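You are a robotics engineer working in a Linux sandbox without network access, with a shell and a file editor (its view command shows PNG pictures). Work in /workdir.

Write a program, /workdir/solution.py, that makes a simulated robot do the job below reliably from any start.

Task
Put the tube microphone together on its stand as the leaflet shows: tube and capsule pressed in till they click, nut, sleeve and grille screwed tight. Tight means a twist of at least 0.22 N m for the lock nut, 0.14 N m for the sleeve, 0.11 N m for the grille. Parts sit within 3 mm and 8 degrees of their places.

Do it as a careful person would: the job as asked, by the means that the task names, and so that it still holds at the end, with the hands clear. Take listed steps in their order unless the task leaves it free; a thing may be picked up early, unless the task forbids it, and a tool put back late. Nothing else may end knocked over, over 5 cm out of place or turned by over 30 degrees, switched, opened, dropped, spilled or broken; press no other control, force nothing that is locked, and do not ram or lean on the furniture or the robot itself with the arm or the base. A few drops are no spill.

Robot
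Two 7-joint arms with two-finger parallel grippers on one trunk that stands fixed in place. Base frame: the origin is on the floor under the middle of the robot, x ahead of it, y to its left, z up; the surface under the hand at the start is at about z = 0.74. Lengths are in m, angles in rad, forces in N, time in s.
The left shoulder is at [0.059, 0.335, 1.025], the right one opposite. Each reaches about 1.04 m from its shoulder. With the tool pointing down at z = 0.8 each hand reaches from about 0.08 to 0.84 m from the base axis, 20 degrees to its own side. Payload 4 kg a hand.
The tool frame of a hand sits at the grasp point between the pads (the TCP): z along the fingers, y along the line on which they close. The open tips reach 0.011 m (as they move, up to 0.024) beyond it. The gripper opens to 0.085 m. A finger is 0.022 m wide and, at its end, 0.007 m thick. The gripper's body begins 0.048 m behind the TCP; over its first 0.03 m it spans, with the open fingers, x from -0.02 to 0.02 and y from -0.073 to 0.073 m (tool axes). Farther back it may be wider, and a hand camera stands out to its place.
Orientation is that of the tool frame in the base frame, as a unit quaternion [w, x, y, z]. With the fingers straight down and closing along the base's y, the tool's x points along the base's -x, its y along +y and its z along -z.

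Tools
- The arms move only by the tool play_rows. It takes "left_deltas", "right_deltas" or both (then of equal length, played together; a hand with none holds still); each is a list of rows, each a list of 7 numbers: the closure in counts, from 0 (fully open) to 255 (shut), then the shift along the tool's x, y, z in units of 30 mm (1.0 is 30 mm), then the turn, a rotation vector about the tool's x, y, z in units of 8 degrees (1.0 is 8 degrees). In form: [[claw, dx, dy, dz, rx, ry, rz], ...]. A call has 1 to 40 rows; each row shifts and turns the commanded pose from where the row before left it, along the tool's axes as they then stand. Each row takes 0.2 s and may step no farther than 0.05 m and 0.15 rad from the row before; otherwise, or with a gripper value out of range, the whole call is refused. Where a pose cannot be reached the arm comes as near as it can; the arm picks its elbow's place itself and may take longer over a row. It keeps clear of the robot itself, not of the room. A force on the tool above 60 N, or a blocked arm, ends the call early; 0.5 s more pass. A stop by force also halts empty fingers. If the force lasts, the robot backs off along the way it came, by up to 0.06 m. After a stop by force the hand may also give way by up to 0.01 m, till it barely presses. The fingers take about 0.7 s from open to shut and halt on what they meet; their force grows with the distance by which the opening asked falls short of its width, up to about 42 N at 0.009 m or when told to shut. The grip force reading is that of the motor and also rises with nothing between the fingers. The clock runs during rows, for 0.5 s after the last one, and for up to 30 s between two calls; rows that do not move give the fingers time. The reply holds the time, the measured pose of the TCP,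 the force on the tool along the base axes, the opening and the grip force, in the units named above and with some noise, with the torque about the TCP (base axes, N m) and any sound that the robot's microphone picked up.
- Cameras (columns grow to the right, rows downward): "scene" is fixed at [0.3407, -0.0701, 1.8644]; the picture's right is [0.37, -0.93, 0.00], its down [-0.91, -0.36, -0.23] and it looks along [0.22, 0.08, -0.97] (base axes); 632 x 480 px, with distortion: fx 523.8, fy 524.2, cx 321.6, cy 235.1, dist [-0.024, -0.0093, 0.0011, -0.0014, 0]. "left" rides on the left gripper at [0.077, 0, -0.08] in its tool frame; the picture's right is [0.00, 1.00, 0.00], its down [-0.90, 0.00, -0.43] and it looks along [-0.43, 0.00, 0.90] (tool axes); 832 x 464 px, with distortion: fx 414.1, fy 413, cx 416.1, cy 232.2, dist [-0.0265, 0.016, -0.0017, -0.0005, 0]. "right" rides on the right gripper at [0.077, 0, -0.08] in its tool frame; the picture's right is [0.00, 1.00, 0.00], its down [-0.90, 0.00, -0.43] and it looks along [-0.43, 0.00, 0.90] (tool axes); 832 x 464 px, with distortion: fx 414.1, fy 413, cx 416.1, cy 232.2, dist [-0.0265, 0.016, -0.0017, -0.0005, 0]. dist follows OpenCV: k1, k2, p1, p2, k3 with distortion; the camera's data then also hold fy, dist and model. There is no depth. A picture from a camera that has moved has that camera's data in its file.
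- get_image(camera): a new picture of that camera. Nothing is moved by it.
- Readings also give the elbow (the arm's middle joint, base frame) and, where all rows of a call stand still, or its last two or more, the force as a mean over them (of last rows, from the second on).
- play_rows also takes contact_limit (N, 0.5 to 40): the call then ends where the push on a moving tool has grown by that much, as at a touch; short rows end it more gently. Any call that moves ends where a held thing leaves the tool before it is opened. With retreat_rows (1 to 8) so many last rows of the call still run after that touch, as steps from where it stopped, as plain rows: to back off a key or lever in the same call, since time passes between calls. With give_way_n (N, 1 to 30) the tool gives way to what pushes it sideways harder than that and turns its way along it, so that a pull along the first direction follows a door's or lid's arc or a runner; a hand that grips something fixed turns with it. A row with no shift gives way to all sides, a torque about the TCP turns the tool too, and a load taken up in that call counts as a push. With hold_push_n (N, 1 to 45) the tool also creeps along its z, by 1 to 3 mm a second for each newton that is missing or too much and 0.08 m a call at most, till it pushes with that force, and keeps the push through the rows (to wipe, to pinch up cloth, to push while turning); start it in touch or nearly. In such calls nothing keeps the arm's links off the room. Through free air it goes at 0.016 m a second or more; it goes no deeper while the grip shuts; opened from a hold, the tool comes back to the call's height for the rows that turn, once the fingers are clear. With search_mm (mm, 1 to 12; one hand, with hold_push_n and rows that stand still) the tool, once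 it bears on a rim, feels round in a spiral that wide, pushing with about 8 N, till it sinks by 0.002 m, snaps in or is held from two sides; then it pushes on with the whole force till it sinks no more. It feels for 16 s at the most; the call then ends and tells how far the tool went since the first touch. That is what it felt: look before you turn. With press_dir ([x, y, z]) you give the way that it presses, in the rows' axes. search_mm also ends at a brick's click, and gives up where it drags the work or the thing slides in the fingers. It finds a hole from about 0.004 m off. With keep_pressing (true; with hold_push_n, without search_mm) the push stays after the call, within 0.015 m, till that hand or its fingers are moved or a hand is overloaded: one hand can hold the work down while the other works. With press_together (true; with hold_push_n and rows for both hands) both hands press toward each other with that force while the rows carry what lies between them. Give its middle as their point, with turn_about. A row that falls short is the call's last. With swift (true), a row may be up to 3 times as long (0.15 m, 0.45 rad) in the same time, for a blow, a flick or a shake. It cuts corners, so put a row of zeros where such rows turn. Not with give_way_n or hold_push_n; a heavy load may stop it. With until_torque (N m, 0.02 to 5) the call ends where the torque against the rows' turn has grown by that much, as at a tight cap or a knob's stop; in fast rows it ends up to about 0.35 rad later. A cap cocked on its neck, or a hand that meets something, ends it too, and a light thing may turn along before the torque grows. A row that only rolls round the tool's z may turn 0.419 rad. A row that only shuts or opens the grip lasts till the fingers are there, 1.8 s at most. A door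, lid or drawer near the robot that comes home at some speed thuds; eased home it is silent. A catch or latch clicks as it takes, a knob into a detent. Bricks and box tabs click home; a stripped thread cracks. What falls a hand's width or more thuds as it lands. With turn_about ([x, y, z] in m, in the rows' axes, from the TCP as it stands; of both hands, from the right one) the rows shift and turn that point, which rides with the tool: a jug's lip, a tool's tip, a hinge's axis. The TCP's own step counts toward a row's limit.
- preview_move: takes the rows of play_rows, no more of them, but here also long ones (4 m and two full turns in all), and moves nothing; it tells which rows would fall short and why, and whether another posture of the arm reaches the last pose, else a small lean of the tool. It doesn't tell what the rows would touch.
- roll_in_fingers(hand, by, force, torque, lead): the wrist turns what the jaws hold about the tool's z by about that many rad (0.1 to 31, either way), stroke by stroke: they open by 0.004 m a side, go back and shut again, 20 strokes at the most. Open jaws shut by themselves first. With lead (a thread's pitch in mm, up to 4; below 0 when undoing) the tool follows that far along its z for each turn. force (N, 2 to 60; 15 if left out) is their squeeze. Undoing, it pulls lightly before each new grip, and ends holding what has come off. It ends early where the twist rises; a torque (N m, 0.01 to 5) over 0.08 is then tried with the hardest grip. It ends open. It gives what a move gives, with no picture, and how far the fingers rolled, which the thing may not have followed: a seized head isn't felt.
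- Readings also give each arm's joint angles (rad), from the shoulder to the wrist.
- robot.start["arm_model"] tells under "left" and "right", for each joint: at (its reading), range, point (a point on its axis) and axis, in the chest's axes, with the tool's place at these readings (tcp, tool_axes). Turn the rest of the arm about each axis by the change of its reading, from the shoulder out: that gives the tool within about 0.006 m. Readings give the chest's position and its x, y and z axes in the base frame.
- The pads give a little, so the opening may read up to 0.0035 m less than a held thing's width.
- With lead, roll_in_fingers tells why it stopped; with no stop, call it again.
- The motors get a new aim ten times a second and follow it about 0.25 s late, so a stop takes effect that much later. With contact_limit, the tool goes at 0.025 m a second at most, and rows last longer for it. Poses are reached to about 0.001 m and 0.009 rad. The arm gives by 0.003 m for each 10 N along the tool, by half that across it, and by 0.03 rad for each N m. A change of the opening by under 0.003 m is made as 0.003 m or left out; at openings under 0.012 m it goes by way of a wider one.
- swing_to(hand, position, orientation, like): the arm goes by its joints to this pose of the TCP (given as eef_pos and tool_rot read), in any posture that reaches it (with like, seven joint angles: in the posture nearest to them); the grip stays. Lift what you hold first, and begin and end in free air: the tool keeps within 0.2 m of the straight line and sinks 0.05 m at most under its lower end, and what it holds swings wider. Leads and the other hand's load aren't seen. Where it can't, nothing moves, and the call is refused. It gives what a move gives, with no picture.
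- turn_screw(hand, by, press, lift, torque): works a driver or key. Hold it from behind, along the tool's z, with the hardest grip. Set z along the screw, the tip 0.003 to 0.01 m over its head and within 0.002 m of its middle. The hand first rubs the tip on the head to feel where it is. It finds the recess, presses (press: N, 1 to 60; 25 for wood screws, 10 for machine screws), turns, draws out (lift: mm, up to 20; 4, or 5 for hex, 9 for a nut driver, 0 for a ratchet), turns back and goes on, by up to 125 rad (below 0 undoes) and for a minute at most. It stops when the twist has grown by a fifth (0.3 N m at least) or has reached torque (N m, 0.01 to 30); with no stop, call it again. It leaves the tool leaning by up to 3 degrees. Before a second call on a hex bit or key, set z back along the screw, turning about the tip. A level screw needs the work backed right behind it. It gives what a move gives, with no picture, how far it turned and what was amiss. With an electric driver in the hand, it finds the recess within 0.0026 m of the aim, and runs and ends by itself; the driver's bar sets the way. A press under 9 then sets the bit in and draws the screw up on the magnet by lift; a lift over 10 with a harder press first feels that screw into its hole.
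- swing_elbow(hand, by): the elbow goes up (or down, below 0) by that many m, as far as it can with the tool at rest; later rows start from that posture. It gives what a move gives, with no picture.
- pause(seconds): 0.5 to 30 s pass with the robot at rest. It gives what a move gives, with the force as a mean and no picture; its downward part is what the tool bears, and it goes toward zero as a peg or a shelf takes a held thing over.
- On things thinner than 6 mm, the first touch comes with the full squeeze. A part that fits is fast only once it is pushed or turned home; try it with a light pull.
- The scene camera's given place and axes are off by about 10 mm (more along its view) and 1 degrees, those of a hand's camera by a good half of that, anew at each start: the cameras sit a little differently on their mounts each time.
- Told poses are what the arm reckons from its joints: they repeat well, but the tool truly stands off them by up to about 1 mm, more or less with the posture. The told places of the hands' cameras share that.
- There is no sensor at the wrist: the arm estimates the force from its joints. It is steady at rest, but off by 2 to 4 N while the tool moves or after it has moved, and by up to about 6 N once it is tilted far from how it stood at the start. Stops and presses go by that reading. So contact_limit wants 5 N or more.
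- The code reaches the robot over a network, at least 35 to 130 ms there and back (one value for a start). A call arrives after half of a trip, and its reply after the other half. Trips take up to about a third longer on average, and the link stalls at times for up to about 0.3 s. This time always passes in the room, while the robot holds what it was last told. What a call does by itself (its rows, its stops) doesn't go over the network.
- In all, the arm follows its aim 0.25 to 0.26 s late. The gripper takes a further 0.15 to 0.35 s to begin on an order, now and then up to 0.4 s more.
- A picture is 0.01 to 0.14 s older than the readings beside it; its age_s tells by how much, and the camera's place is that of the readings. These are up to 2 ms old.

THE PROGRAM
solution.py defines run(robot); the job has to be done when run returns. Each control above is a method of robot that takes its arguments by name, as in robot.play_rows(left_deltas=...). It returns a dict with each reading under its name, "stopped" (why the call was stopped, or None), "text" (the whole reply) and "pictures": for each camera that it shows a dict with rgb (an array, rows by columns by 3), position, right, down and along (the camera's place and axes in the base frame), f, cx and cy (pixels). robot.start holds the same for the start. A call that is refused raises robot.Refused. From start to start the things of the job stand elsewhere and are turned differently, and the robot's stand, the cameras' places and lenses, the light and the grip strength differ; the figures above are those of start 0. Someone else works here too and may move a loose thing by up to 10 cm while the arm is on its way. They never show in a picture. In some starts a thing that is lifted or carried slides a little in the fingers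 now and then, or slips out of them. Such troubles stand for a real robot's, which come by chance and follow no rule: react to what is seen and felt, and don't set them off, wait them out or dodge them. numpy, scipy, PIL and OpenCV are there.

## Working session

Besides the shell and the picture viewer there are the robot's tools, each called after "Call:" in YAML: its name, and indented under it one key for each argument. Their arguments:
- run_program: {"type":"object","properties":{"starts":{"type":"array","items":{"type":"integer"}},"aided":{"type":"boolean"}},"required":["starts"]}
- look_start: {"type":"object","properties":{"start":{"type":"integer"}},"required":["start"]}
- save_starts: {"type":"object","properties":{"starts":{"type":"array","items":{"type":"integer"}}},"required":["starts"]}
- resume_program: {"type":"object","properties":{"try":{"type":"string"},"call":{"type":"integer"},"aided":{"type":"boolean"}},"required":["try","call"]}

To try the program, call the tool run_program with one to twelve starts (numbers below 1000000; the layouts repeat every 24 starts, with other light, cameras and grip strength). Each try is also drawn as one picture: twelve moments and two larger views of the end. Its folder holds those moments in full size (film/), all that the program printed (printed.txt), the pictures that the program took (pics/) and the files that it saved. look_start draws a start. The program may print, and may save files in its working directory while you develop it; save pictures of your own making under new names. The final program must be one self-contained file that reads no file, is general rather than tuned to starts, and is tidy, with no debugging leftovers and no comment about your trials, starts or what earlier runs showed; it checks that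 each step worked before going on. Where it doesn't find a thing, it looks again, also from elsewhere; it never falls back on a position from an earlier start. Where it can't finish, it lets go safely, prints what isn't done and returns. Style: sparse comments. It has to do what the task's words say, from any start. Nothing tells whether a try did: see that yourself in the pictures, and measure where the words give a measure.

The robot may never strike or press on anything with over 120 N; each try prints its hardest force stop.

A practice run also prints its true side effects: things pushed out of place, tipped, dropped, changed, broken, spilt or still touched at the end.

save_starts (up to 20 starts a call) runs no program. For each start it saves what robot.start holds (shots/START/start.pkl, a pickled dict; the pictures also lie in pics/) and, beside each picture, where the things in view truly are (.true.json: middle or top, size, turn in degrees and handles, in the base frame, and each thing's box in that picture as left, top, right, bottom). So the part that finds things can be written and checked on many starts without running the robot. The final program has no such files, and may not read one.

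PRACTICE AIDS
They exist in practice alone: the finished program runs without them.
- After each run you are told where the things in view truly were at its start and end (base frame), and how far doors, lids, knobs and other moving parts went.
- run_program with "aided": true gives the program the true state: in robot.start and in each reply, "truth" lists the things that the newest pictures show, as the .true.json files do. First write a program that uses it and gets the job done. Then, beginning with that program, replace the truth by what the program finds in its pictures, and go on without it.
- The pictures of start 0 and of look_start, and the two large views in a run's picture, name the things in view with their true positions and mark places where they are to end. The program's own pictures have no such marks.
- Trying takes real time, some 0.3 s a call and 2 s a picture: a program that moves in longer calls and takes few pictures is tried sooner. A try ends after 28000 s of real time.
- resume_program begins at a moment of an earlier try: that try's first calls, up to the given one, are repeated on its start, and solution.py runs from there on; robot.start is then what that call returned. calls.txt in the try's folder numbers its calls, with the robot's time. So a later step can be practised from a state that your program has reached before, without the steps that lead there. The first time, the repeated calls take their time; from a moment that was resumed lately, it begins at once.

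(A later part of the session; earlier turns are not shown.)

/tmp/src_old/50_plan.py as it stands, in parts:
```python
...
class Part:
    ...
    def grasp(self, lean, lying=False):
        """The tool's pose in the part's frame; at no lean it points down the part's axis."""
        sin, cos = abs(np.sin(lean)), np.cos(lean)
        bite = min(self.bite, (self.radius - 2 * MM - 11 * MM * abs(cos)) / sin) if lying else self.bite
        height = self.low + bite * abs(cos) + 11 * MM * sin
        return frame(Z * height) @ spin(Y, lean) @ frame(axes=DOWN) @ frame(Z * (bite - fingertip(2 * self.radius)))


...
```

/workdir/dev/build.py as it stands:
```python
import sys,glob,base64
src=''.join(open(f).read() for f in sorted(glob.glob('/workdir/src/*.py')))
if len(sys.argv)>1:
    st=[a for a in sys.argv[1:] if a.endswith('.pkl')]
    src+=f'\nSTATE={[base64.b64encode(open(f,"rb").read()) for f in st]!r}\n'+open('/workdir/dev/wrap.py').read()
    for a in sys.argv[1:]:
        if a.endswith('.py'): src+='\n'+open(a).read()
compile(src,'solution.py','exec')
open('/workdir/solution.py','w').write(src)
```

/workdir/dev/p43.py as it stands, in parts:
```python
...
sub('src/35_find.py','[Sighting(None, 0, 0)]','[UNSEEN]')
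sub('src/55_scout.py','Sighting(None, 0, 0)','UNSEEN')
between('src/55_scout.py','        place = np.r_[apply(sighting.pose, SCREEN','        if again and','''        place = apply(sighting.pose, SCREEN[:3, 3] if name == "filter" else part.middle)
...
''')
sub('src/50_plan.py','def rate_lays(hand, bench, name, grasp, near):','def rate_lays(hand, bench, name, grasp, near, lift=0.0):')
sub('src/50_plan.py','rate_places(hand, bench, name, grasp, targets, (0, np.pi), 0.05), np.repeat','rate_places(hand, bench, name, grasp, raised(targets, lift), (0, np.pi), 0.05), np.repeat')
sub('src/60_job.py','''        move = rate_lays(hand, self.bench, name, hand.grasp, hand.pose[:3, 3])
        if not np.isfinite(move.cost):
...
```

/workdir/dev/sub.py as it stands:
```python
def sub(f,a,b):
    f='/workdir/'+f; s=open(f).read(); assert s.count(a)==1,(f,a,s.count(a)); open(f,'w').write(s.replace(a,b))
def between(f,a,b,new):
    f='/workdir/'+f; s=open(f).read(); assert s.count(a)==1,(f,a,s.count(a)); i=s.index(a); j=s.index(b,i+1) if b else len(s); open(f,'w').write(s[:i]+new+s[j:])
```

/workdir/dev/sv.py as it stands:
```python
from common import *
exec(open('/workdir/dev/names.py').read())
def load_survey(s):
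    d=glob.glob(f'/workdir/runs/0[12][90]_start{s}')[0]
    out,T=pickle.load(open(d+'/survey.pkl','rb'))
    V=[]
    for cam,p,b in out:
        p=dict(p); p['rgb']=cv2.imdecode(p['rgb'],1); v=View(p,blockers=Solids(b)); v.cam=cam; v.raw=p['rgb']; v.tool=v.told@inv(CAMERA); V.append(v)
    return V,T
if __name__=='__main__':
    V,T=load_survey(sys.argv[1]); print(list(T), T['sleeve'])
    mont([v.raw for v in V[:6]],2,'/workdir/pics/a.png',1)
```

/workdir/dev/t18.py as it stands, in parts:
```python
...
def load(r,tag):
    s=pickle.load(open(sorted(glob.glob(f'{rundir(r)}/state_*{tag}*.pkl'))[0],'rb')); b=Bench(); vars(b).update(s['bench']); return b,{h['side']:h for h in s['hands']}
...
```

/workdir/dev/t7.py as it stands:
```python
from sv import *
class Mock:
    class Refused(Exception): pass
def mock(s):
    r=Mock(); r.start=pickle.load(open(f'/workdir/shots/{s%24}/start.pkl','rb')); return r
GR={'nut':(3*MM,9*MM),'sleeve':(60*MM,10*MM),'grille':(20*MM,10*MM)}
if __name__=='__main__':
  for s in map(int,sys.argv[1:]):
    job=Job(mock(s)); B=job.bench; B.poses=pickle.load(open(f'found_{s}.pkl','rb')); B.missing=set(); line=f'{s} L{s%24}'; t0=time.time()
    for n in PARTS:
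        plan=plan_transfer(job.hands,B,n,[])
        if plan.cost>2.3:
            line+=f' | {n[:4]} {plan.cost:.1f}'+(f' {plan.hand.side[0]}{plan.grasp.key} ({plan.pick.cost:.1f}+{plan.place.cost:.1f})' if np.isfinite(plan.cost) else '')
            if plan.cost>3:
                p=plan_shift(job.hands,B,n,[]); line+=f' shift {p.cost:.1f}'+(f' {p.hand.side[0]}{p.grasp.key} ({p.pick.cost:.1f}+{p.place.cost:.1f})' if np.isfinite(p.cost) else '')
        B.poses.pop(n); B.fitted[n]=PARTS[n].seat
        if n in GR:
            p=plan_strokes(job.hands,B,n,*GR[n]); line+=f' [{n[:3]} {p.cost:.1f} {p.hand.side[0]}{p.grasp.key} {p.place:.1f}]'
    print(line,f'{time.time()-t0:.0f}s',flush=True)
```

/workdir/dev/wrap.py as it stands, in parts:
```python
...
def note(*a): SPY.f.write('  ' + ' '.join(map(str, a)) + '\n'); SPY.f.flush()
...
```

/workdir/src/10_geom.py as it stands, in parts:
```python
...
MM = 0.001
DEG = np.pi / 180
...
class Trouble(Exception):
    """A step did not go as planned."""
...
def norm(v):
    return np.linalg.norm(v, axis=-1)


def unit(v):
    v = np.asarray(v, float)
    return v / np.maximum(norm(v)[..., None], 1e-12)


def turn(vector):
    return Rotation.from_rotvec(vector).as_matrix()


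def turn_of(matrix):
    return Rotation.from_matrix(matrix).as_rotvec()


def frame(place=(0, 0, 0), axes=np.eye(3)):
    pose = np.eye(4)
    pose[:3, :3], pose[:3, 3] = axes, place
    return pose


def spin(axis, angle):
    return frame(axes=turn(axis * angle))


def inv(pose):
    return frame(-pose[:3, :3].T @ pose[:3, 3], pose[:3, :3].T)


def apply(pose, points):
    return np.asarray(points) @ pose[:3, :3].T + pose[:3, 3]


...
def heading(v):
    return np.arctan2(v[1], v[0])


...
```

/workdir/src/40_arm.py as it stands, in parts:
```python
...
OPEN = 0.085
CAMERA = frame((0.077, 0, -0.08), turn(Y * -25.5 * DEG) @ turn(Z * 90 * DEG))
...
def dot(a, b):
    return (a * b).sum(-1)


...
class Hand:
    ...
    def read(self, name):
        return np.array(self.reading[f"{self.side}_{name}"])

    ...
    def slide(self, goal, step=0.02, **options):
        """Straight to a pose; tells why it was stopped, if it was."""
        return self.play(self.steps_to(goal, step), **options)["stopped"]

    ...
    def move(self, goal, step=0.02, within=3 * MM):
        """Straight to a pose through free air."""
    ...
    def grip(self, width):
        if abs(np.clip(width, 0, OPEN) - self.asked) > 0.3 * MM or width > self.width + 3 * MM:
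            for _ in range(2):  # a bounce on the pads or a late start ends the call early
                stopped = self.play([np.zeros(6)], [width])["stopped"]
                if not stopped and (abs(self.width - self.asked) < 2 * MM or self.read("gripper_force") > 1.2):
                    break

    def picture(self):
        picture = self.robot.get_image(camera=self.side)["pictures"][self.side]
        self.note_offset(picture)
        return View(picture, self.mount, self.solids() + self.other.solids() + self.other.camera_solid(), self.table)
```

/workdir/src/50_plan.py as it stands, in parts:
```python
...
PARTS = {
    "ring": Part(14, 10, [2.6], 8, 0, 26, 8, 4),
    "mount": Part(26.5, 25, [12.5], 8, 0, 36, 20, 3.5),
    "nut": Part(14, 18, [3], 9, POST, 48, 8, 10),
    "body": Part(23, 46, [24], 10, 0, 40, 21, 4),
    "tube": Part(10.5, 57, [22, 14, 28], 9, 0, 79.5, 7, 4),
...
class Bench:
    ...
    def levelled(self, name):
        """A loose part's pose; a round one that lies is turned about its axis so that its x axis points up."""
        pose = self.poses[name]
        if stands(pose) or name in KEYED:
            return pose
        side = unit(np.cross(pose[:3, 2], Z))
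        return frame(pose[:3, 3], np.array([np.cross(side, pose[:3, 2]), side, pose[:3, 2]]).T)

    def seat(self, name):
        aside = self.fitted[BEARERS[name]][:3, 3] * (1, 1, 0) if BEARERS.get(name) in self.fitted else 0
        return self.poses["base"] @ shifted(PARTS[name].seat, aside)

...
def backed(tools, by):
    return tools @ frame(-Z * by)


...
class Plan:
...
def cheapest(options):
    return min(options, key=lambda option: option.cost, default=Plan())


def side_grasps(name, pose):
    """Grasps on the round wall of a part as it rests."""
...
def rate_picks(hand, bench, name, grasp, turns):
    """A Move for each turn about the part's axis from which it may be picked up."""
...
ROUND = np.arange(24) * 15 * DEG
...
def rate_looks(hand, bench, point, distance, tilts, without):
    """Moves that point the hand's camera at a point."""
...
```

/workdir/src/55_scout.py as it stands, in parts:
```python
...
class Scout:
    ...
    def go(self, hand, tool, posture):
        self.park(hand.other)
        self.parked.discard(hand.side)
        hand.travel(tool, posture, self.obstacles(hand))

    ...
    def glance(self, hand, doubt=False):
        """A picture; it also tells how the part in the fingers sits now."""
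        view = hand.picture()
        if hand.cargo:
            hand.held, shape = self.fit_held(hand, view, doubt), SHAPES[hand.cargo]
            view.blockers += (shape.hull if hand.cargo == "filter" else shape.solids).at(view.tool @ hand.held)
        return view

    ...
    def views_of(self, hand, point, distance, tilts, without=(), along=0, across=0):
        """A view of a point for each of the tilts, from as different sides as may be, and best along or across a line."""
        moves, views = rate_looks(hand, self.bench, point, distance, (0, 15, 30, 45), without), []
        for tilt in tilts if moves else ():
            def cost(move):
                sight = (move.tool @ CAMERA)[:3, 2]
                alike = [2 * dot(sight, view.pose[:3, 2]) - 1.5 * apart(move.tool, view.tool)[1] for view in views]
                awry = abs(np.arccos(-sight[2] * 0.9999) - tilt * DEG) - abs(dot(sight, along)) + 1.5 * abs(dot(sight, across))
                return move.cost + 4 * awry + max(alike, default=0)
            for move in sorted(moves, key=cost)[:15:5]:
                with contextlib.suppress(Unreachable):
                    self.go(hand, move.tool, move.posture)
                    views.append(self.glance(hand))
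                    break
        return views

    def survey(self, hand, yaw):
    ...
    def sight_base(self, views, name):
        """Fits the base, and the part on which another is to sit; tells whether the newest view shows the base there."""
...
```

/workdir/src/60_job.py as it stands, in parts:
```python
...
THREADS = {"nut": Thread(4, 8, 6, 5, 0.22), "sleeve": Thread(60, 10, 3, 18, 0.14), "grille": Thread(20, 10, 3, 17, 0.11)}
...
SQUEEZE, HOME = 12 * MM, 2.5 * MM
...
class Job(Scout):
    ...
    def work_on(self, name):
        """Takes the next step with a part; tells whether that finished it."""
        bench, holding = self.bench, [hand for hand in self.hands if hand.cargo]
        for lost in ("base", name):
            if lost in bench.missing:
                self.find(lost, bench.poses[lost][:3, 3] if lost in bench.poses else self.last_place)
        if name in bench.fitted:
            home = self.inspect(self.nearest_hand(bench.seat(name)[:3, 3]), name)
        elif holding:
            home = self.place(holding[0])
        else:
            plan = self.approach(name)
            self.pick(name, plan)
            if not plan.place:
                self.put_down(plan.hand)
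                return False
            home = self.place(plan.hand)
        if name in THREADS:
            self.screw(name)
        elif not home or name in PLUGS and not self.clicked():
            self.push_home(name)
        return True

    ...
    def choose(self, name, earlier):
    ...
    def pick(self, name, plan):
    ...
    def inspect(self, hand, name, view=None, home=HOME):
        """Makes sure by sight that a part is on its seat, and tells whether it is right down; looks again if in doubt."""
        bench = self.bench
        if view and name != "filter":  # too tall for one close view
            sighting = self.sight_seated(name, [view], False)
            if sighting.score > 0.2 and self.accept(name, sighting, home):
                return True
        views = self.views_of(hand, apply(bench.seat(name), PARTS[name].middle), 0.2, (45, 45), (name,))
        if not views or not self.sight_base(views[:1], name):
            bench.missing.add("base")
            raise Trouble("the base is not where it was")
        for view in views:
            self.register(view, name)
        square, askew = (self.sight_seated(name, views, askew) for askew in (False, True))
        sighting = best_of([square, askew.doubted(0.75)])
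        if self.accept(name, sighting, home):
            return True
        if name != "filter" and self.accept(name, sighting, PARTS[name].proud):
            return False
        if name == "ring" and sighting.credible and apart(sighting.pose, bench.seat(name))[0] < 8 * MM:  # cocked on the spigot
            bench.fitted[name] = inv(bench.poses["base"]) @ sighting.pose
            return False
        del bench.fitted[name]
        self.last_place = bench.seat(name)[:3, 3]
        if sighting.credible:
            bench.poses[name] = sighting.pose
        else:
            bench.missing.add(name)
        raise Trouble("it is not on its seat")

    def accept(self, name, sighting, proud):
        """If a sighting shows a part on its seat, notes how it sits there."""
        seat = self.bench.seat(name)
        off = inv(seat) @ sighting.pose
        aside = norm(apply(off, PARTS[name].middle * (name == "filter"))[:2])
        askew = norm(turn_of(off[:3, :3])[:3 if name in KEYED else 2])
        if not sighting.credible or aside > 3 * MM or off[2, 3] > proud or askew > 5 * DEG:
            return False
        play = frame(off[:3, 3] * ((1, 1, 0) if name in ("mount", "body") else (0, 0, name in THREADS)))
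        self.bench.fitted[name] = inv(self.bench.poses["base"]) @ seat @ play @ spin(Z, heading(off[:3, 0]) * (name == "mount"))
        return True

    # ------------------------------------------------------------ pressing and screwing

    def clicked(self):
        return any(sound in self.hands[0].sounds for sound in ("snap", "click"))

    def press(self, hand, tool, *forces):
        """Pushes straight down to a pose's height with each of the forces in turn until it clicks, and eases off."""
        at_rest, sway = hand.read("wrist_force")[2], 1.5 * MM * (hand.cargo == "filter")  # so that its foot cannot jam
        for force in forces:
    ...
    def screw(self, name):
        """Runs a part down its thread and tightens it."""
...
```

View /workdir/pics/a.png

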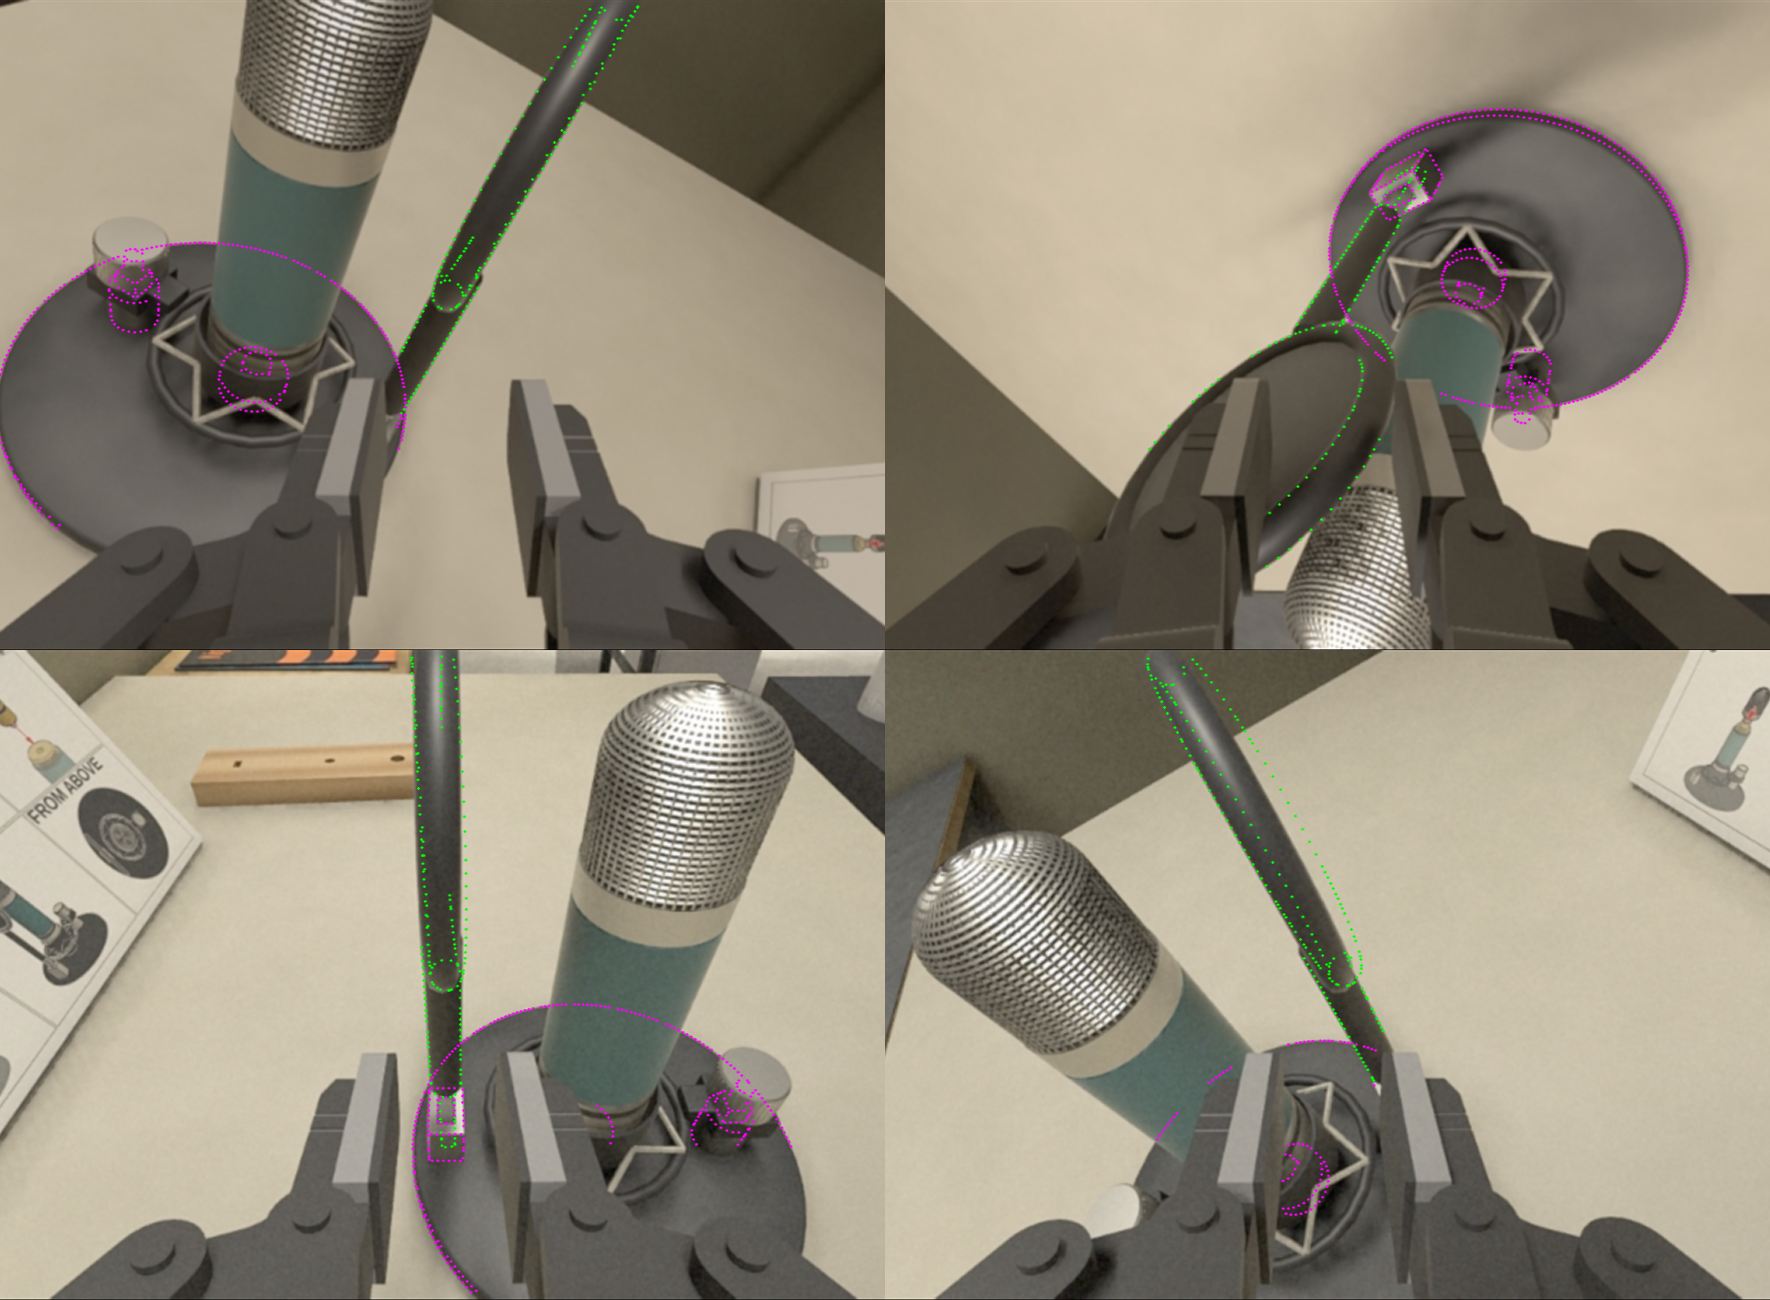

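```bash
cd /workdir; cp -r src dev/src_bak_1230_2335; cat > /tmp/p.py <<'E'
import sys; sys.path.insert(0,'/workdir/dev'); from sub import *
sub('src/50_plan.py','''        """A loose part's pose; a round one that lies is turned about its axis so that its x axis points up."""
        pose = self.poses[name]''','''        """A part's pose; a round one that lies is turned about its axis so that its x axis points up."""
        pose = self.pose(name)''')
sub('src/55_scout.py','''                    self.go(hand, move.tool, move.posture)
                    views.append(self.glance(hand))
                    break''','''                    self.go(hand, move.tool, move.posture)
                    if not hand.cargo:
                        hand.grip(OPEN)
                    views.append(self.glance(hand))
                    break''')
sub('src/60_job.py','''            self.screw(name)
        elif not home''','''            self.screw(name)
        elif name == "filter":
            self.straighten_filter()
        elif not home''')
sub('src/60_job.py','''        views = self.views_of(hand, apply(bench.seat(name), PARTS[name].middle), 0.2, (45, 45), (name,))
''','''        middle, sides = apply(bench.seat(name), PARTS[name].middle), bench.seat(name)[:3, :2].T
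        if name == "filter":  # its lean shows only across the line of sight
            views = sum((self.views_of(hand, middle, 0.22, (45,), (name,), side) for side in sides[::-1]), [])
        else:
            views = self.views_of(hand, middle, 0.2, (45, 45), (name,))
''')
between('src/60_job.py','''        aside = norm(apply(off, PARTS[name].middle * (name == "filter"))[:2])''','''    # ------------------------------------------------------------ pressing and screwing''','''        askew = norm(turn_of(off[:3, :3])[:3 if name == "mount" else 2])
        if not sighting.credible or norm(off[:2, 3]) > 3 * MM or off[2, 3] > proud or askew > 5 * DEG:
            return False
        if name == "filter":
            play = frame(axes=turn(np.cross(Z, unit(apply(off, PARTS[name].middle)))))
        else:
            play = frame(off[:3, 3] * ((1, 1, 0) if name in ("mount", "body") else (0, 0, name in THREADS)))
        self.bench.fitted[name] = inv(self.bench.poses["base"]) @ seat @ play @ spin(Z, heading(off[:3, 0]) * (name == "mount"))
        return True

    def straighten_filter(self):
        """The socket has some play: while the filter is seen to lean, takes it by its stem and stands it upright."""
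        bench, name = self.bench, "filter"
        for allowed in (1.6, 2, 2.4):
            if norm(apply(bench.pose(name) - bench.seat(name), PARTS[name].middle)) < allowed * MM:
                return
            plan = plan_hold(self.hands, bench, name)
            if not np.isfinite(plan.cost):
                raise Trouble("it leans, and no hand can take it")
            hand, local = plan.hand, inv(bench.pose(name)) @ plan.pick.tool
            self.reach_fitted(plan, name, local)
            hand.move(bench.pose(name) @ local, within=0.8 * MM)
            hand.grip(plan.grasp.width - SQUEEZE)
            hand.slide(bench.seat(name) @ local, step=0.001, contact_limit=12)
            hand.grip(plan.pick.opening)
            hand.move(backed(hand.pose, 0.05), within=5 * MM)
            self.inspect(hand, name)
        raise Trouble("it leans in its socket")

''')
E
cat dev/sub.py; sed -n 1,60p src/10_geom.py
```

```text
def sub(f,a,b):
    f='/workdir/'+f; s=open(f).read(); assert s.count(a)==1,(f,a,s.count(a)); open(f,'w').write(s.replace(a,b))
def between(f,a,b,new):
    f='/workdir/'+f; s=open(f).read(); assert s.count(a)==1,(f,a,s.count(a)); i=s.index(a); j=s.index(b,i+1) if b else len(s); open(f,'w').write(s[:i]+new+s[j:])
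"""Puts the tube microphone together on its stand, in the order of the leaflet."""
import collections
import contextlib
import copy
import itertools

import cv2
import numpy as np
from scipy.spatial.transform import Rotation

MM = 0.001
DEG = np.pi / 180
TABLE = 0.74
HANDS = ("left", "right")
X, Y, Z = np.eye(3)


class Trouble(Exception):
    """A step did not go as planned."""


class Unreachable(Trouble):
    """An arm has no way to a pose."""


# ---------------------------------------------------------------- geometry

def norm(v):
    return np.linalg.norm(v, axis=-1)


def unit(v):
    v = np.asarray(v, float)
    return v / np.maximum(norm(v)[..., None], 1e-12)


def turn(vector):
    return Rotation.from_rotvec(vector).as_matrix()


def turn_of(matrix):
    return Rotation.from_matrix(matrix).as_rotvec()


def frame(place=(0, 0, 0), axes=np.eye(3)):
    pose = np.eye(4)
    pose[:3, :3], pose[:3, 3] = axes, place
    return pose


def spin(axis, angle):
    return frame(axes=turn(axis * angle))


def inv(pose):
    return frame(-pose[:3, :3].T @ pose[:3, 3], pose[:3, :3].T)


def apply(pose, points):
    return np.asarray(points) @ pose[:3, :3].T + pose[:3, 3]
```

```bash
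cd /workdir; python3 - <<'E'
s=open('/tmp/p.py').read()
s=s.replace('''            hand, local = plan.hand, inv(bench.pose(name)) @ plan.pick.tool
            self.reach_fitted(plan, name, local)
            hand.move(bench.pose(name) @ local, within=0.8 * MM)
            hand.grip(plan.grasp.width - SQUEEZE)
            hand.slide(bench.seat(name) @ local, step=0.001, contact_limit=12)
''','''            hand, tool = plan.hand, self.reach_in(plan)
            hand.move(tool, within=0.8 * MM)
            hand.grip(plan.grasp.width - SQUEEZE)
            hand.slide(bench.seat(name) @ inv(bench.pose(name)) @ tool, step=0.001, contact_limit=12)
''')
s=s.replace('''        raise Trouble("it leans in its socket")

''','''        raise Trouble("it leans in its socket")

    def reach_in(self, plan):
        """Brings the open fingers round a part on the stand; gives the tool's pose there."""
        hand, local = plan.hand, inv(self.bench.poses["base"]) @ plan.pick.tool
        hand.grip(plan.pick.opening)
        self.go(hand, backed(plan.pick.tool, 0.05), plan.pick.posture)
        if not self.sight_base([hand.picture()], None):
            self.bench.missing.add("base")
            raise Trouble("the base is not where it was")
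        tool = self.bench.poses["base"] @ local
        if hand.slide(tool, step=0.01, contact_limit=8):
            raise Trouble("the hand touched something on its way")
        return tool

''')
s+='''
between('src/60_job.py',"""        hand = plan.hand
        hand.grip(plan.pick.opening)
        self.go(hand, backed(plan.pick.tool, 0.05)""","        while (left :=","""        hand, start = plan.hand, self.reach_in(plan)
""")
sub('src/50_plan.py','def plan_push(hands, bench, name):',\'\'\'def plan_hold(hands, bench, name):
    """The best way to grip a part that is to stay where it is."""
    return cheapest(Plan(grasp.cost + pick.cost, hand, grasp, pick) for grasp in side_grasps(name, bench.pose(name))
                    for hand in hands for pick in rate_picks(hand, bench, name, grasp, ROUND))


def plan_push(hands, bench, name):\'\'\')
'''
exec(s)
E
diff -r dev/src_bak_1230_2335 src; cat dev/t93.py; cat dev/t90.py | head -40; cat dev/full.py; cat dev/sum.sh
```

```text
diff -r dev/src_bak_1230_2335/50_plan.py src/50_plan.py
64,65c64,65
<         """A loose part's pose; a round one that lies is turned about its axis so that its x axis points up."""
<         pose = self.poses[name]
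---
>         """A part's pose; a round one that lies is turned about its axis so that its x axis points up."""
>         pose = self.pose(name)
320a321,326
> 
> 
> def plan_hold(hands, bench, name):
>     """The best way to grip a part that is to stay where it is."""
>     return cheapest(Plan(grasp.cost + pick.cost, hand, grasp, pick) for grasp in side_grasps(name, bench.pose(name))
>                     for hand in hands for pick in rate_picks(hand, bench, name, grasp, ROUND))
diff -r dev/src_bak_1230_2335/55_scout.py src/55_scout.py
106a107,108
>                     if not hand.cargo:
>                         hand.grip(OPEN)
diff -r dev/src_bak_1230_2335/60_job.py src/60_job.py
73a74,75
>         elif name == "filter":
>             self.straighten_filter()
333c335,339
<         views = self.views_of(hand, apply(bench.seat(name), PARTS[name].middle), 0.2, (45, 45), (name,))
---
>         middle, sides = apply(bench.seat(name), PARTS[name].middle), bench.seat(name)[:3, :2].T
>         if name == "filter":  # its lean shows only across the line of sight
>             views = sum((self.views_of(hand, middle, 0.22, (45,), (name,), side) for side in sides[::-1]), [])
>         else:
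>             views = self.views_of(hand, middle, 0.2, (45, 45), (name,))
360,362c366,367
<         aside = norm(apply(off, PARTS[name].middle * (name == "filter"))[:2])
<         askew = norm(turn_of(off[:3, :3])[:3 if name in KEYED else 2])
<         if not sighting.credible or aside > 3 * MM or off[2, 3] > proud or askew > 5 * DEG:
---
>         askew = norm(turn_of(off[:3, :3])[:3 if name == "mount" else 2])
>         if not sighting.credible or norm(off[:2, 3]) > 3 * MM or off[2, 3] > proud or askew > 5 * DEG:
364c369,372
<         play = frame(off[:3, 3] * ((1, 1, 0) if name in ("mount", "body") else (0, 0, name in THREADS)))
---
>         if name == "filter":
>             play = frame(axes=turn(np.cross(Z, unit(apply(off, PARTS[name].middle)))))
>         else:
>             play = frame(off[:3, 3] * ((1, 1, 0) if name in ("mount", "body") else (0, 0, name in THREADS)))
367a376,406
>     def straighten_filter(self):
>         """The socket has some play: while the filter is seen to lean, takes it by its stem and stands it upright."""
>         bench, name = self.bench, "filter"
>         for allowed in (1.6, 2, 2.4):
>             if norm(apply(bench.pose(name) - bench.seat(name), PARTS[name].middle)) < allowed * MM:
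>                 return
>             plan = plan_hold(self.hands, bench, name)
>             if not np.isfinite(plan.cost):
>                 raise Trouble("it leans, and no hand can take it")
>             hand, tool = plan.hand, self.reach_in(plan)
>             hand.move(tool, within=0.8 * MM)
>             hand.grip(plan.grasp.width - SQUEEZE)
>             hand.slide(bench.seat(name) @ inv(bench.pose(name)) @ tool, step=0.001, contact_limit=12)
>             hand.grip(plan.pick.opening)
>             hand.move(backed(hand.pose, 0.05), within=5 * MM)
>             self.inspect(hand, name)
>         raise Trouble("it leans in its socket")
> 
>     def reach_in(self, plan):
>         """Brings the open fingers round a part on the stand; gives the tool's pose there."""
>         hand, local = plan.hand, inv(self.bench.poses["base"]) @ plan.pick.tool
>         hand.grip(plan.pick.opening)
>         self.go(hand, backed(plan.pick.tool, 0.05), plan.pick.posture)
>         if not self.sight_base([hand.picture()], None):
>             self.bench.missing.add("base")
>             raise Trouble("the base is not where it was")
>         tool = self.bench.poses["base"] @ local
>         if hand.slide(tool, step=0.01, contact_limit=8):
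>             raise Trouble("the hand touched something on its way")
>         return tool
> 
417,425c456
<         hand = plan.hand
<         hand.grip(plan.pick.opening)
<         self.go(hand, backed(plan.pick.tool, 0.05), plan.pick.posture)
<         if not self.sight_base([hand.picture()], None):
<             self.bench.missing.add("base")
<             raise Trouble("the base is not where it was")
<         start = self.bench.seat(name) @ plan.grasp.tool
<         if hand.slide(start, step=0.01, contact_limit=8):
<             raise Trouble("the hand touched something on its way")
---
>         hand, start = plan.hand, self.reach_in(plan)
from t7 import *
R=pickle.load(open('sv_truth.pkl','rb'))
LF={}
for l in open('/tmp/a.txt').readlines()+open('/tmp/b.txt').readlines():
    w=l.replace('[',' ').replace(']',' ').split(); LF[int(w[0])]=P(float(w[1])*MM,float(w[2])*MM,TABLE,float(w[3]))
pickle.dump(LF,open('leaflets.pkl','wb'))
for s in map(int,sys.argv[1:]):
    mounts,poses=R[s]; job=Job(mock(s)); B=job.bench; t0=time.time()
    for n,p in poses.items(): B.note(n,p)
    B.note('leaflet',LF[s]); line=f'{s} L{s%24}'
    for n in PARTS:
        try:
            p=job.choose(n,None); line+=f' | {n[:4]} {p.cost:.1f}'+('' if p.place else ' SHIFT')
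        except Trouble: line+=f' | {n[:4]} ***NONE***'
        del B.poses[n]
        if n in THREADS: line+=f' ({plan_strokes(job.hands,B,n,THREADS[n].low,THREADS[n].bite).cost:.1f})'
        if n in PLUGS: line+=f' ({plan_push(job.hands,B,n).cost:.1f})'
        B.fitted[n]=PARTS[n].seat
    print(line,f'{time.time()-t0:.0f}s',flush=True)
from t18 import *
def world(r,tag):
    s=pickle.load(open(sorted(glob.glob(f'{rundir(r)}/state_*{tag}*.pkl'))[0],'rb')); b=Bench(); vars(b).update(s['bench'])
    hands=[]
    for d,c in zip(s['hands'],s['chains']):
        h=Hand.__new__(Hand); vars(h).update(d); h.chain=Chain.__new__(Chain); vars(h.chain).update(c); h.grasp=None
        tool=frame((0.27,0.52 if h.side=='left' else -0.52,1.1),DOWN); q=h.chain.inverse(tool); q=q[np.argmin(h.chain.strain(q))]
        h.reading={f'{h.side}_joint angles':q, f'{h.side}_gripper_width':0.085}
        hands.append(h)
    hands[0].other,hands[1].other=hands[::-1]
    return b,hands
if __name__=='__main__':
    b,hands=world('039_start414','341_capsule')
    name='capsule'; pose=b.levelled(name); print(pose.round(3))
    for n,p in b.poses.items(): print(n,p[:3,3].round(3),p[:3,2].round(2),p[:3,0].round(2))
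    turns=np.r_[-6:7,18:31]*7.5*DEG
    others=b.hulls(name)+ROOM
    for g in side_grasps(name,b.poses[name])+end_grasps(name,b.poses[name]):
        local=spins(turns)@g.tool; tools=pose@local
        c,o=rate_reaches(tools,local,name,g.width,others,(24,14,8))
        who={}
        for n in b.names((name,)):
            who[n]=np.isfinite(rate_reaches(tools,local,name,g.width,SHAPES[n].hull.at(b.pose(n)),(24,14,8))[0]).sum()
        m=max(who.values())
        paths=np.stack([backed(tools,STAND_OFF),backed(tools,STAND_OFF/2),tools,raised(tools,0.05)],1)
        print(g.key,round(g.cost,1),'reach ok',np.isfinite(c).sum(),'of',m,{k:int(v) for k,v in who.items() if v<m},[ (int(np.isfinite(rated(h,paths,c,others)[0]).sum()), int(np.isfinite(rated(h,paths,c,ROOM)[0]).sum())) for h in hands])
_run, _Job = run, Job
def run(robot):
    global Job
    job = begin(robot)
    if STATE:
        job.explore = lambda: True; work = job.work_on; done = list(job.done); job.done = []
        job.work_on = lambda name: name in done or work(name)
    Job = lambda robot: job
    try: _run(SPY)
    except Abort: say('ABORTED')
    print(f'calls {SPY.n} real {_time.time() - T0:.0f}s')
#!/bin/bash
for d in /workdir/runs/$1*; do echo "#### $d"; grep -E "^  (==|RECOVER|stroke|seated|lowered|plan|tube way|hunt base|ABORT|Trace)" $d/log.txt | python3 -c "
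import sys,re
out=[];st=[]
for l in sys.stdin:
    l=l.strip()
    if l.startswith('stroke'):
        m=re.match(r'stroke (\S+) \[\s*(\S+)\s+(\S+)\s+(\S+)\s+(\S+)\s*\] -> (\S+) (\S+)',l)
        st.append((m[1],('f' if float(m[3])>0.1 else 's'+m[4].rstrip('.')+':')+m[6]+('!' if m[7] in('1','True') else '')));continue
    if st: print('   strokes lean',st[0][0],' '.join(s[1] for s in st)); st=[]
    l=re.sub(r'z=\[[^]]*\] ','',l); l=re.sub(r' +',' ',l)
    print(('' if l.startswith('==') else '   ')+l[:170])
"; done
```

```bash
cd /workdir; cat > dev/t110.py <<'E'
from t7 import *
R=pickle.load(open('sv_truth.pkl','rb')); LF=pickle.load(open('leaflets.pkl','rb'))
for s in range(100,124):
    mounts,poses=R[s]; job=Job(mock(s)); B=job.bench; t0=time.time()
    for n,p in poses.items(): B.note(n,p)
    B.note('leaflet',LF[s])
    for n in PARTS:
        if n=='filter': h=job.choose(n,None).hand
        del B.poses[n]; B.fitted[n]=PARTS[n].seat
    t0=time.time(); p=plan_hold(job.hands,B,'filter'); t1=time.time()-t0
    seat=B.seat('filter'); line=f'{s} hold {p.cost:.1f} {p.hand.side} {p.grasp.key} dir {(seat[:3,:3].T@p.pick.tool[:3,2]).round(2)} {t1:.1f}s'
    moves=rate_looks(h,B,apply(seat,PARTS['filter'].middle),0.22,(0,15,30,45),('filter',))
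    for along in seat[:3,:2].T[::-1]:
        def cost(move):
            sight = (move.tool @ CAMERA)[:3, 2]
            return move.cost+4*(abs(np.arccos(-sight[2] * 0.9999) - 45 * DEG) - abs(dot(sight, along)))
        m=min(moves,key=cost); line+=f' | {h.side} {(seat[:3,:3].T@(m.tool@CAMERA)[:3,2]).round(2)} {m.cost:.1f}'
    print(line,flush=True)
E
cd dev; timeout 500 python3 t110.py; cat wrap.py | head -120
```

```text
100 hold 0.3 left (75, 0) dir [ 0.93 -0.25 -0.26] 1.7s | left [ 0.05  0.71 -0.71] 0.5 | left [ 0.71 -0.05 -0.71] 0.2
101 hold 2.4 left (85, 0) dir [-0.26  0.96 -0.09] 1.0s | right [-0.06 -0.7  -0.71] 0.3 | right [-0.41 -0.58 -0.71] 0.2
102 hold 0.3 right (75, 0) dir [ 0.25  0.93 -0.26] 1.9s | right [ 0.12  0.7  -0.71] 0.2 | right [ 0.7  -0.12 -0.71] 0.4
103 hold 0.3 left (75, 0) dir [ 0.97 -0.   -0.26] 1.5s | left [ 0.01  0.71 -0.71] 0.6 | left [ 0.71 -0.01 -0.71] 0.2
104 hold 0.4 right (75, 0) dir [ 0.25 -0.93 -0.26] 1.5s | left [-0.    0.71 -0.71] 0.2 | left [-0.61  0.35 -0.71] 1.1
105 hold 0.8 left (75, 0) dir [-0.   -0.97 -0.26] 1.4s | right [-0.04  0.71 -0.71] 0.3 | right [ 0.71  0.04 -0.71] 0.3
106 hold 0.5 left (75, 0) dir [-0.   -0.97 -0.26] 1.7s | left [ 0.02 -0.71 -0.71] 0.2 | left [ 0.71  0.02 -0.71] 0.2
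107 hold 0.6 left (75, 0) dir [-0.   -0.97 -0.26] 1.6s | left [ 0.02 -0.71 -0.71] 0.2 | left [ 0.71  0.02 -0.71] 0.2
108 hold 0.4 left (75, 0) dir [ 0.25 -0.93 -0.26] 1.7s | right [-0.07  0.7  -0.71] 0.2 | right [ 0.7   0.07 -0.71] 0.3
109 hold 0.5 left (75, 0) dir [ 0.25 -0.93 -0.26] 1.6s | right [-0.    0.71 -0.71] 0.2 | right [ 0.71 -0.   -0.71] 0.2
110 hold 0.3 right (75, 0) dir [ 0.97 -0.   -0.26] 1.4s | right [-0.07 -0.7  -0.71] 0.6 | right [ 0.7  -0.07 -0.71] 0.2
111 hold 0.4 left (75, 0) dir [ 0.25 -0.93 -0.26] 1.6s | right [-0.09  0.7  -0.71] 0.2 | right [ 0.7   0.09 -0.71] 0.4
112 hold 0.3 left (75, 0) dir [ 0.68 -0.68 -0.26] 1.4s | left [ 0.06 -0.7  -0.71] 0.3 | left [ 0.7   0.06 -0.71] 0.5
113 hold 0.7 left (75, 0) dir [ 0.84  0.48 -0.26] 1.7s | left [ 0.33  0.62 -0.71] 0.8 | left [ 0.71  0.02 -0.71] 0.5
114 hold 0.4 left (75, 0) dir [ 0.25  0.93 -0.26] 1.5s | left [-0.    0.71 -0.71] 0.2 | left [ 0.61  0.35 -0.71] 0.8
115 hold 0.3 left (75, 0) dir [ 0.97 -0.   -0.26] 1.6s | left [ 0.07  0.7  -0.71] 0.3 | left [ 0.7  -0.07 -0.71] 0.2
116 hold 0.7 left (75, 0) dir [-0.   -0.97 -0.26] 1.9s | right [ 0.02  0.71 -0.71] 0.3 | right [ 0.71 -0.02 -0.71] 0.3
117 hold 0.7 left (75, 0) dir [-0.   -0.97 -0.26] 1.8s | left [ 0.1  -0.7  -0.71] 0.3 | left [ 0.7   0.1  -0.71] 0.5
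118 hold 0.4 right (75, 0) dir [ 0.25  0.93 -0.26] 1.7s | left [-0.1  -0.7  -0.71] 0.2 | left [ 0.7  -0.1  -0.71] 0.3
119 hold 0.5 right (75, 0) dir [ 0.    0.97 -0.26] 1.7s | left [-0.05 -0.71 -0.71] 0.2 | left [ 0.71 -0.05 -0.71] 0.2
120 hold 0.3 left (75, 0) dir [ 0.93  0.25 -0.26] 1.3s | left [ 0.23  0.67 -0.71] 0.4 | left [ 0.69  0.13 -0.71] 0.2
121 hold 0.7 right (75, 0) dir [-0.   -0.97 -0.26] 1.0s | right [ 0.11 -0.7  -0.71] 0.3 | right [-0.55 -0.44 -0.71] 0.5
122 hold 0.3 right (75, 0) dir [ 0.97 -0.   -0.26] 1.5s | right [-0.16 -0.69 -0.71] 0.7 | right [ 0.69 -0.16 -0.71] 0.2
123 hold 0.3 right (75, 0) dir [ 0.25  0.93 -0.26] 1.7s | right [ 0.18  0.68 -0.71] 0.2 | right [ 0.68 -0.18 -0.71] 0.3

# ================= dev harness
import pickle, base64, time as _time, os
np.set_printoptions(suppress=True, linewidth=200, precision=4)
class Spy:
    def __init__(self, robot, n=0):
        self._r = robot; self.start = robot.start; self.Refused = robot.Refused; self.n = n; self.f = open('log.txt', 'w'); self.loud = False
    def __getattr__(self, name):
        def call(**k):
            short = {a: (f'{len(b)} rows claw {b[-1][0]:.0f} sum {np.sum(b,0)[1:].round(2)}' if a.endswith('deltas') else np.round(b, 3).tolist() if isinstance(b, list) else b) for a, b in k.items() if a != 'like'}
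            try: r = getattr(self._r, name)(**k)
            except self.Refused as e:
                self.f.write(f'REFUSED {name} {short} {e}\n'); self.f.flush(); raise
            self.n += 1
            h = k.get('hand') or ('left' if 'left_deltas' in k else 'right' if 'right_deltas' in k else None)
            line = f'#{self.n} {name} ' + ' '.join(f'{b}' if a.endswith('deltas') or a in ('hand', 'camera') else f'{a}={b}' for a, b in short.items() if name != 'swing_to' or a == 'hand')
            if 'time' in r: line += f' t={r["time"]}'
            if h: line += f' pos={r[h+"_eef_pos"]} F={r[h+"_wrist_force"]} T={r[h+"_wrist_torque"]} w={r[h+"_gripper_width"]} g={r[h+"_gripper_force"]}'
            extra = [l for l in r['text'].split('\n') if l and not l.startswith(('left_', 'right_', 'time:', 'chest')) and 'joints allow' not in l] if name != 'get_image' else []
            other = {a: b for a, b in r.items() if not a.startswith(('left_', 'right_', 'chest')) and a not in ('time', 'text', 'pictures', 'taken', 'truth', 'stopped') and 'joints allow' not in a and b}
            line += f' | {extra} {list(other)}' if extra or other else ''
            self.f.write(line + '\n'); self.f.flush()
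            if self.loud: print(line)
            return r
        return call
def say(*a):
    print(*a); SPY.f.write('  ' + ' '.join(map(str, a)) + '\n'); SPY.f.flush()
def show(p): return f'{(p[:3,3]/MM).round(1)} z={p[:3,2].round(3)} hx={heading(p[:3,0])/DEG:.1f}'
def overlay(tag, views, items, others=Solids(), size=480):
    ims = []
    for v in views:
        im = (255*(np.clip(v.rgb, 0, 255)/255.)**0.6).astype(np.uint8)
        U = [v.outline(s, p, others)[1] for s, p in items]; allu = np.vstack(U)
        if len(allu) == 0: allu = np.array([[0, 0], v.size])
        c = (allu.min(0)+allu.max(0))/2; r = (allu.max(0)-allu.min(0)).max()/2*1.1+12; zoom = size/2/r; o = c-r
        im = cv2.warpAffine(im, np.array([[zoom, 0, -o[0]*zoom], [0, zoom, -o[1]*zoom]]), (size, size), flags=cv2.INTER_CUBIC)
        for u in U:
            for a in u: cv2.circle(im, tuple(int(t) for t in np.round((a-o)*zoom*16)), 10, (0, 255, 0), -1, cv2.LINE_AA, 4)
        cv2.putText(im, f'{SPY.n} {tag}', (4, 16), 0, 0.55, (255, 255, 0), 1, cv2.LINE_AA)
        ims.append(im)
    overlay.k += 1
    cv2.imwrite(f'ov_{SPY.n:03d}_{overlay.k:03d}_{tag}.jpg', ims[-1][..., ::-1])
overlay.k = 0
def note(*a): SPY.f.write('  ' + ' '.join(map(str, a)) + '\n'); SPY.f.flush()
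def patch(cls, name):
    def deco(f):
        old = getattr(cls, name); setattr(cls, name, lambda self, *a, **k: f(old, self, *a, **k))
    return deco
def sg(s): return f'sup {s.support:.2f} col {s.colour:.2f}' + ('' if s.credible else ' NO')
LAST = []
_best_of = best_of
def best_of(s): b = _best_of(s); LAST[:] = [b, list(s)]; return b
_refine = refine
SUP = []
def refine(*a, **k): r = _refine(*a, **k); SUP.append(r[1]); del SUP[:-5]; return r
_calibrate = calibrate
def calibrate(views, base, mount):
    r = _calibrate(views, base, mount); note('calibrate', (r[0][:3, 3] / MM).round(1), (turn_of(r[0][:3, :3]) / DEG).round(2), show(r[1]), np.round(r[2:], 2)); return r
@patch(Job, 'hunt')
def _(old, self, name, views, upset):
    s = old(self, name, views, upset); note('hunt', name, s.pose is not None and show(s.pose), sg(s)); return s
@patch(Job, 'spot')
def _(old, self, name, view, *a, **k):
    p = self.bench.poses[name]; ok = old(self, name, view, *a, **k); s = LAST[0]
    if name == 'filter' and self.in_holder(): note('spot filter in holder', ok, round(SUP[-1], 2)); overlay('spot_filter', [view], [(SHAPES[name], self.bench.poses[name])], self.bench.screens(name)); return ok
    note('spot', name, show(s.pose), 'moved', ((s.pose[:3, 3] - p[:3, 3]) / MM).round(1), round(apart(s.pose, p)[1] / DEG, 1), sg(s), [round(float(x.support), 2) for x in LAST[1]])
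    overlay('spot_' + name, [view], [(self.bench.shape(name), s.pose)], self.bench.screens(name)); return ok
@patch(Job, 'fit_held')
def _(old, self, hand, view, doubt):
    h = old(self, hand, view, doubt); d = inv(hand.held) @ h
    note('held', hand.cargo, 'slid', ((h[:3, 3] - hand.held[:3, 3]) / MM).round(1), 'turned', (turn_of(h[:3, :3] @ hand.held[:3, :3].T) / DEG).round(1), 'sup', np.round(SUP[-2:], 2))
    overlay('held_' + hand.cargo, [view], [(SHAPES[hand.cargo], view.tool @ h)], self.bench.screens()); return h
@patch(Job, 'sight_base')
def _(old, self, views, name):
    B = self.bench; p = B.poses['base']; b = BEARERS.get(name); ok = old(self, views, name); q = B.poses['base']
    note('base', 'moved', ((q[:3, 3] - p[:3, 3]) / MM).round(1), round(wrapped(heading(q[:3, 0]) - heading(p[:3, 0])) / DEG, 2), 'sup', np.round(SUP[-3 if b and ok else -2:], 2), (B.fitted[b][:3, 3] / MM).round(1) if b else '', '' if ok else 'GONE')
    overlay('base', views[-1:], [(B.shape('base'), q)], B.screens('base')); return ok
@patch(Job, 'sight_seated')
def _(old, self, name, views, askew):
    s = old(self, name, views, askew); note('seated', name, show(inv(self.bench.seat(name)) @ s.pose), sg(s), len(views), askew)
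    overlay('seated_' + name, views[-1:], [(SHAPES[name], s.pose)], self.bench.screens(name)); return s
@patch(Job, 'choose')
def _(old, self, name, e):
    t = _time.time(); p = old(self, name, e); note('plan', name, round(p.cost, 1), p.hand.side, p.grasp.key, 'direct' if p.place else 'SHIFT', f'open {p.pick.opening / MM:.0f} {_time.time() - t:.0f}s'); return p
@patch(Job, 'lower')
def _(old, self, hand, tool, *a):
    r = old(self, hand, tool, *a); note('lowered', hand.cargo, round(r / MM, 1)); return r
@patch(Job, 'stroke')
def _(old, self, plan, *a):
    r = old(self, plan, *a); note('stroke', plan.grasp.key, np.round(a[1:], 2), '->', round(r[0], 2), int(r[1])); return r
@patch(Job, 'recover')
def _(old, self):
    e = sys.exc_info()[1]; note('RECOVER', e)
    if e is not None:
        k = len(self.done); TROUBLES[k] += 1
        if TROUBLES[k] > MAXT or _time.time() - T0 > 5000: raise Abort()
    return old(self)
class Abort(BaseException): pass
TROUBLES = collections.Counter(); MAXT = 6
@patch(Job, 'assemble')
def _(old, self):
    try: return old(self)
    except Exception:
        import traceback; say(traceback.format_exc()[-1500:]); raise
@patch(Job, 'work_on')
def _(old, self, name):
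    checkpoint(self, name); note('==', name, f'real {_time.time() - T0:.0f}s'); return old(self, name)
@patch(Job, 'place')
def _(old, self, hand): return old(self, hand)
import sys; T0 = _time.time()
def checkpoint(job, tag, **more):
    job.hands[0].call('pause', seconds=0.5)
    keep = lambda d: {k: v for k, v in d.items() if k not in ('robot', 'other', 'reading', 'hands', 'bench', 'chain', 'grasp', 'unexplored', 'explore', 'work_on')}
    pickle.dump(dict(job=keep(vars(job)), bench=vars(job.bench), hands=[keep(vars(h)) for h in job.hands], chains=[vars(h.chain) for h in job.hands], n=SPY.n, more=more), open(f'state_{SPY.n:03d}_{tag}.pkl', 'wb'))
def restore(robot):
    global SPY
    s = min((pickle.loads(base64.b64decode(x)) for x in STATE), key=lambda s: sum(norm(h['aim'][:3, 3] - robot.start[h['side'] + '_eef_pos']) for h in s['hands'])); SPY = Spy(robot, s['n'])
    job = Job.__new__(Job); vars(job).update(s['job']); job.bench = Bench(); job.unexplored = Solids(); vars(job.bench).update(s['bench']); job.hands = []
    for d, c in zip(s['hands'], s['chains']):
        h = Hand.__new__(Hand); vars(h).update(d); h.robot = SPY; h.reading = robot.start; h.grasp = None; 'aim' in d or h.lose_aim(); h.chain = Chain.__new__(Chain); vars(h.chain).update(c); job.hands.append(h)
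```

```bash
cd /workdir; python3 dev/build.py dev/full.py; sed -i 's/for allowed in (1.6, 2, 2.4):/for allowed in (0.0, 1.6, 2.4):/' solution.py; grep -c "0.0, 1.6, 2.4" solution.py
```

```text
1
```

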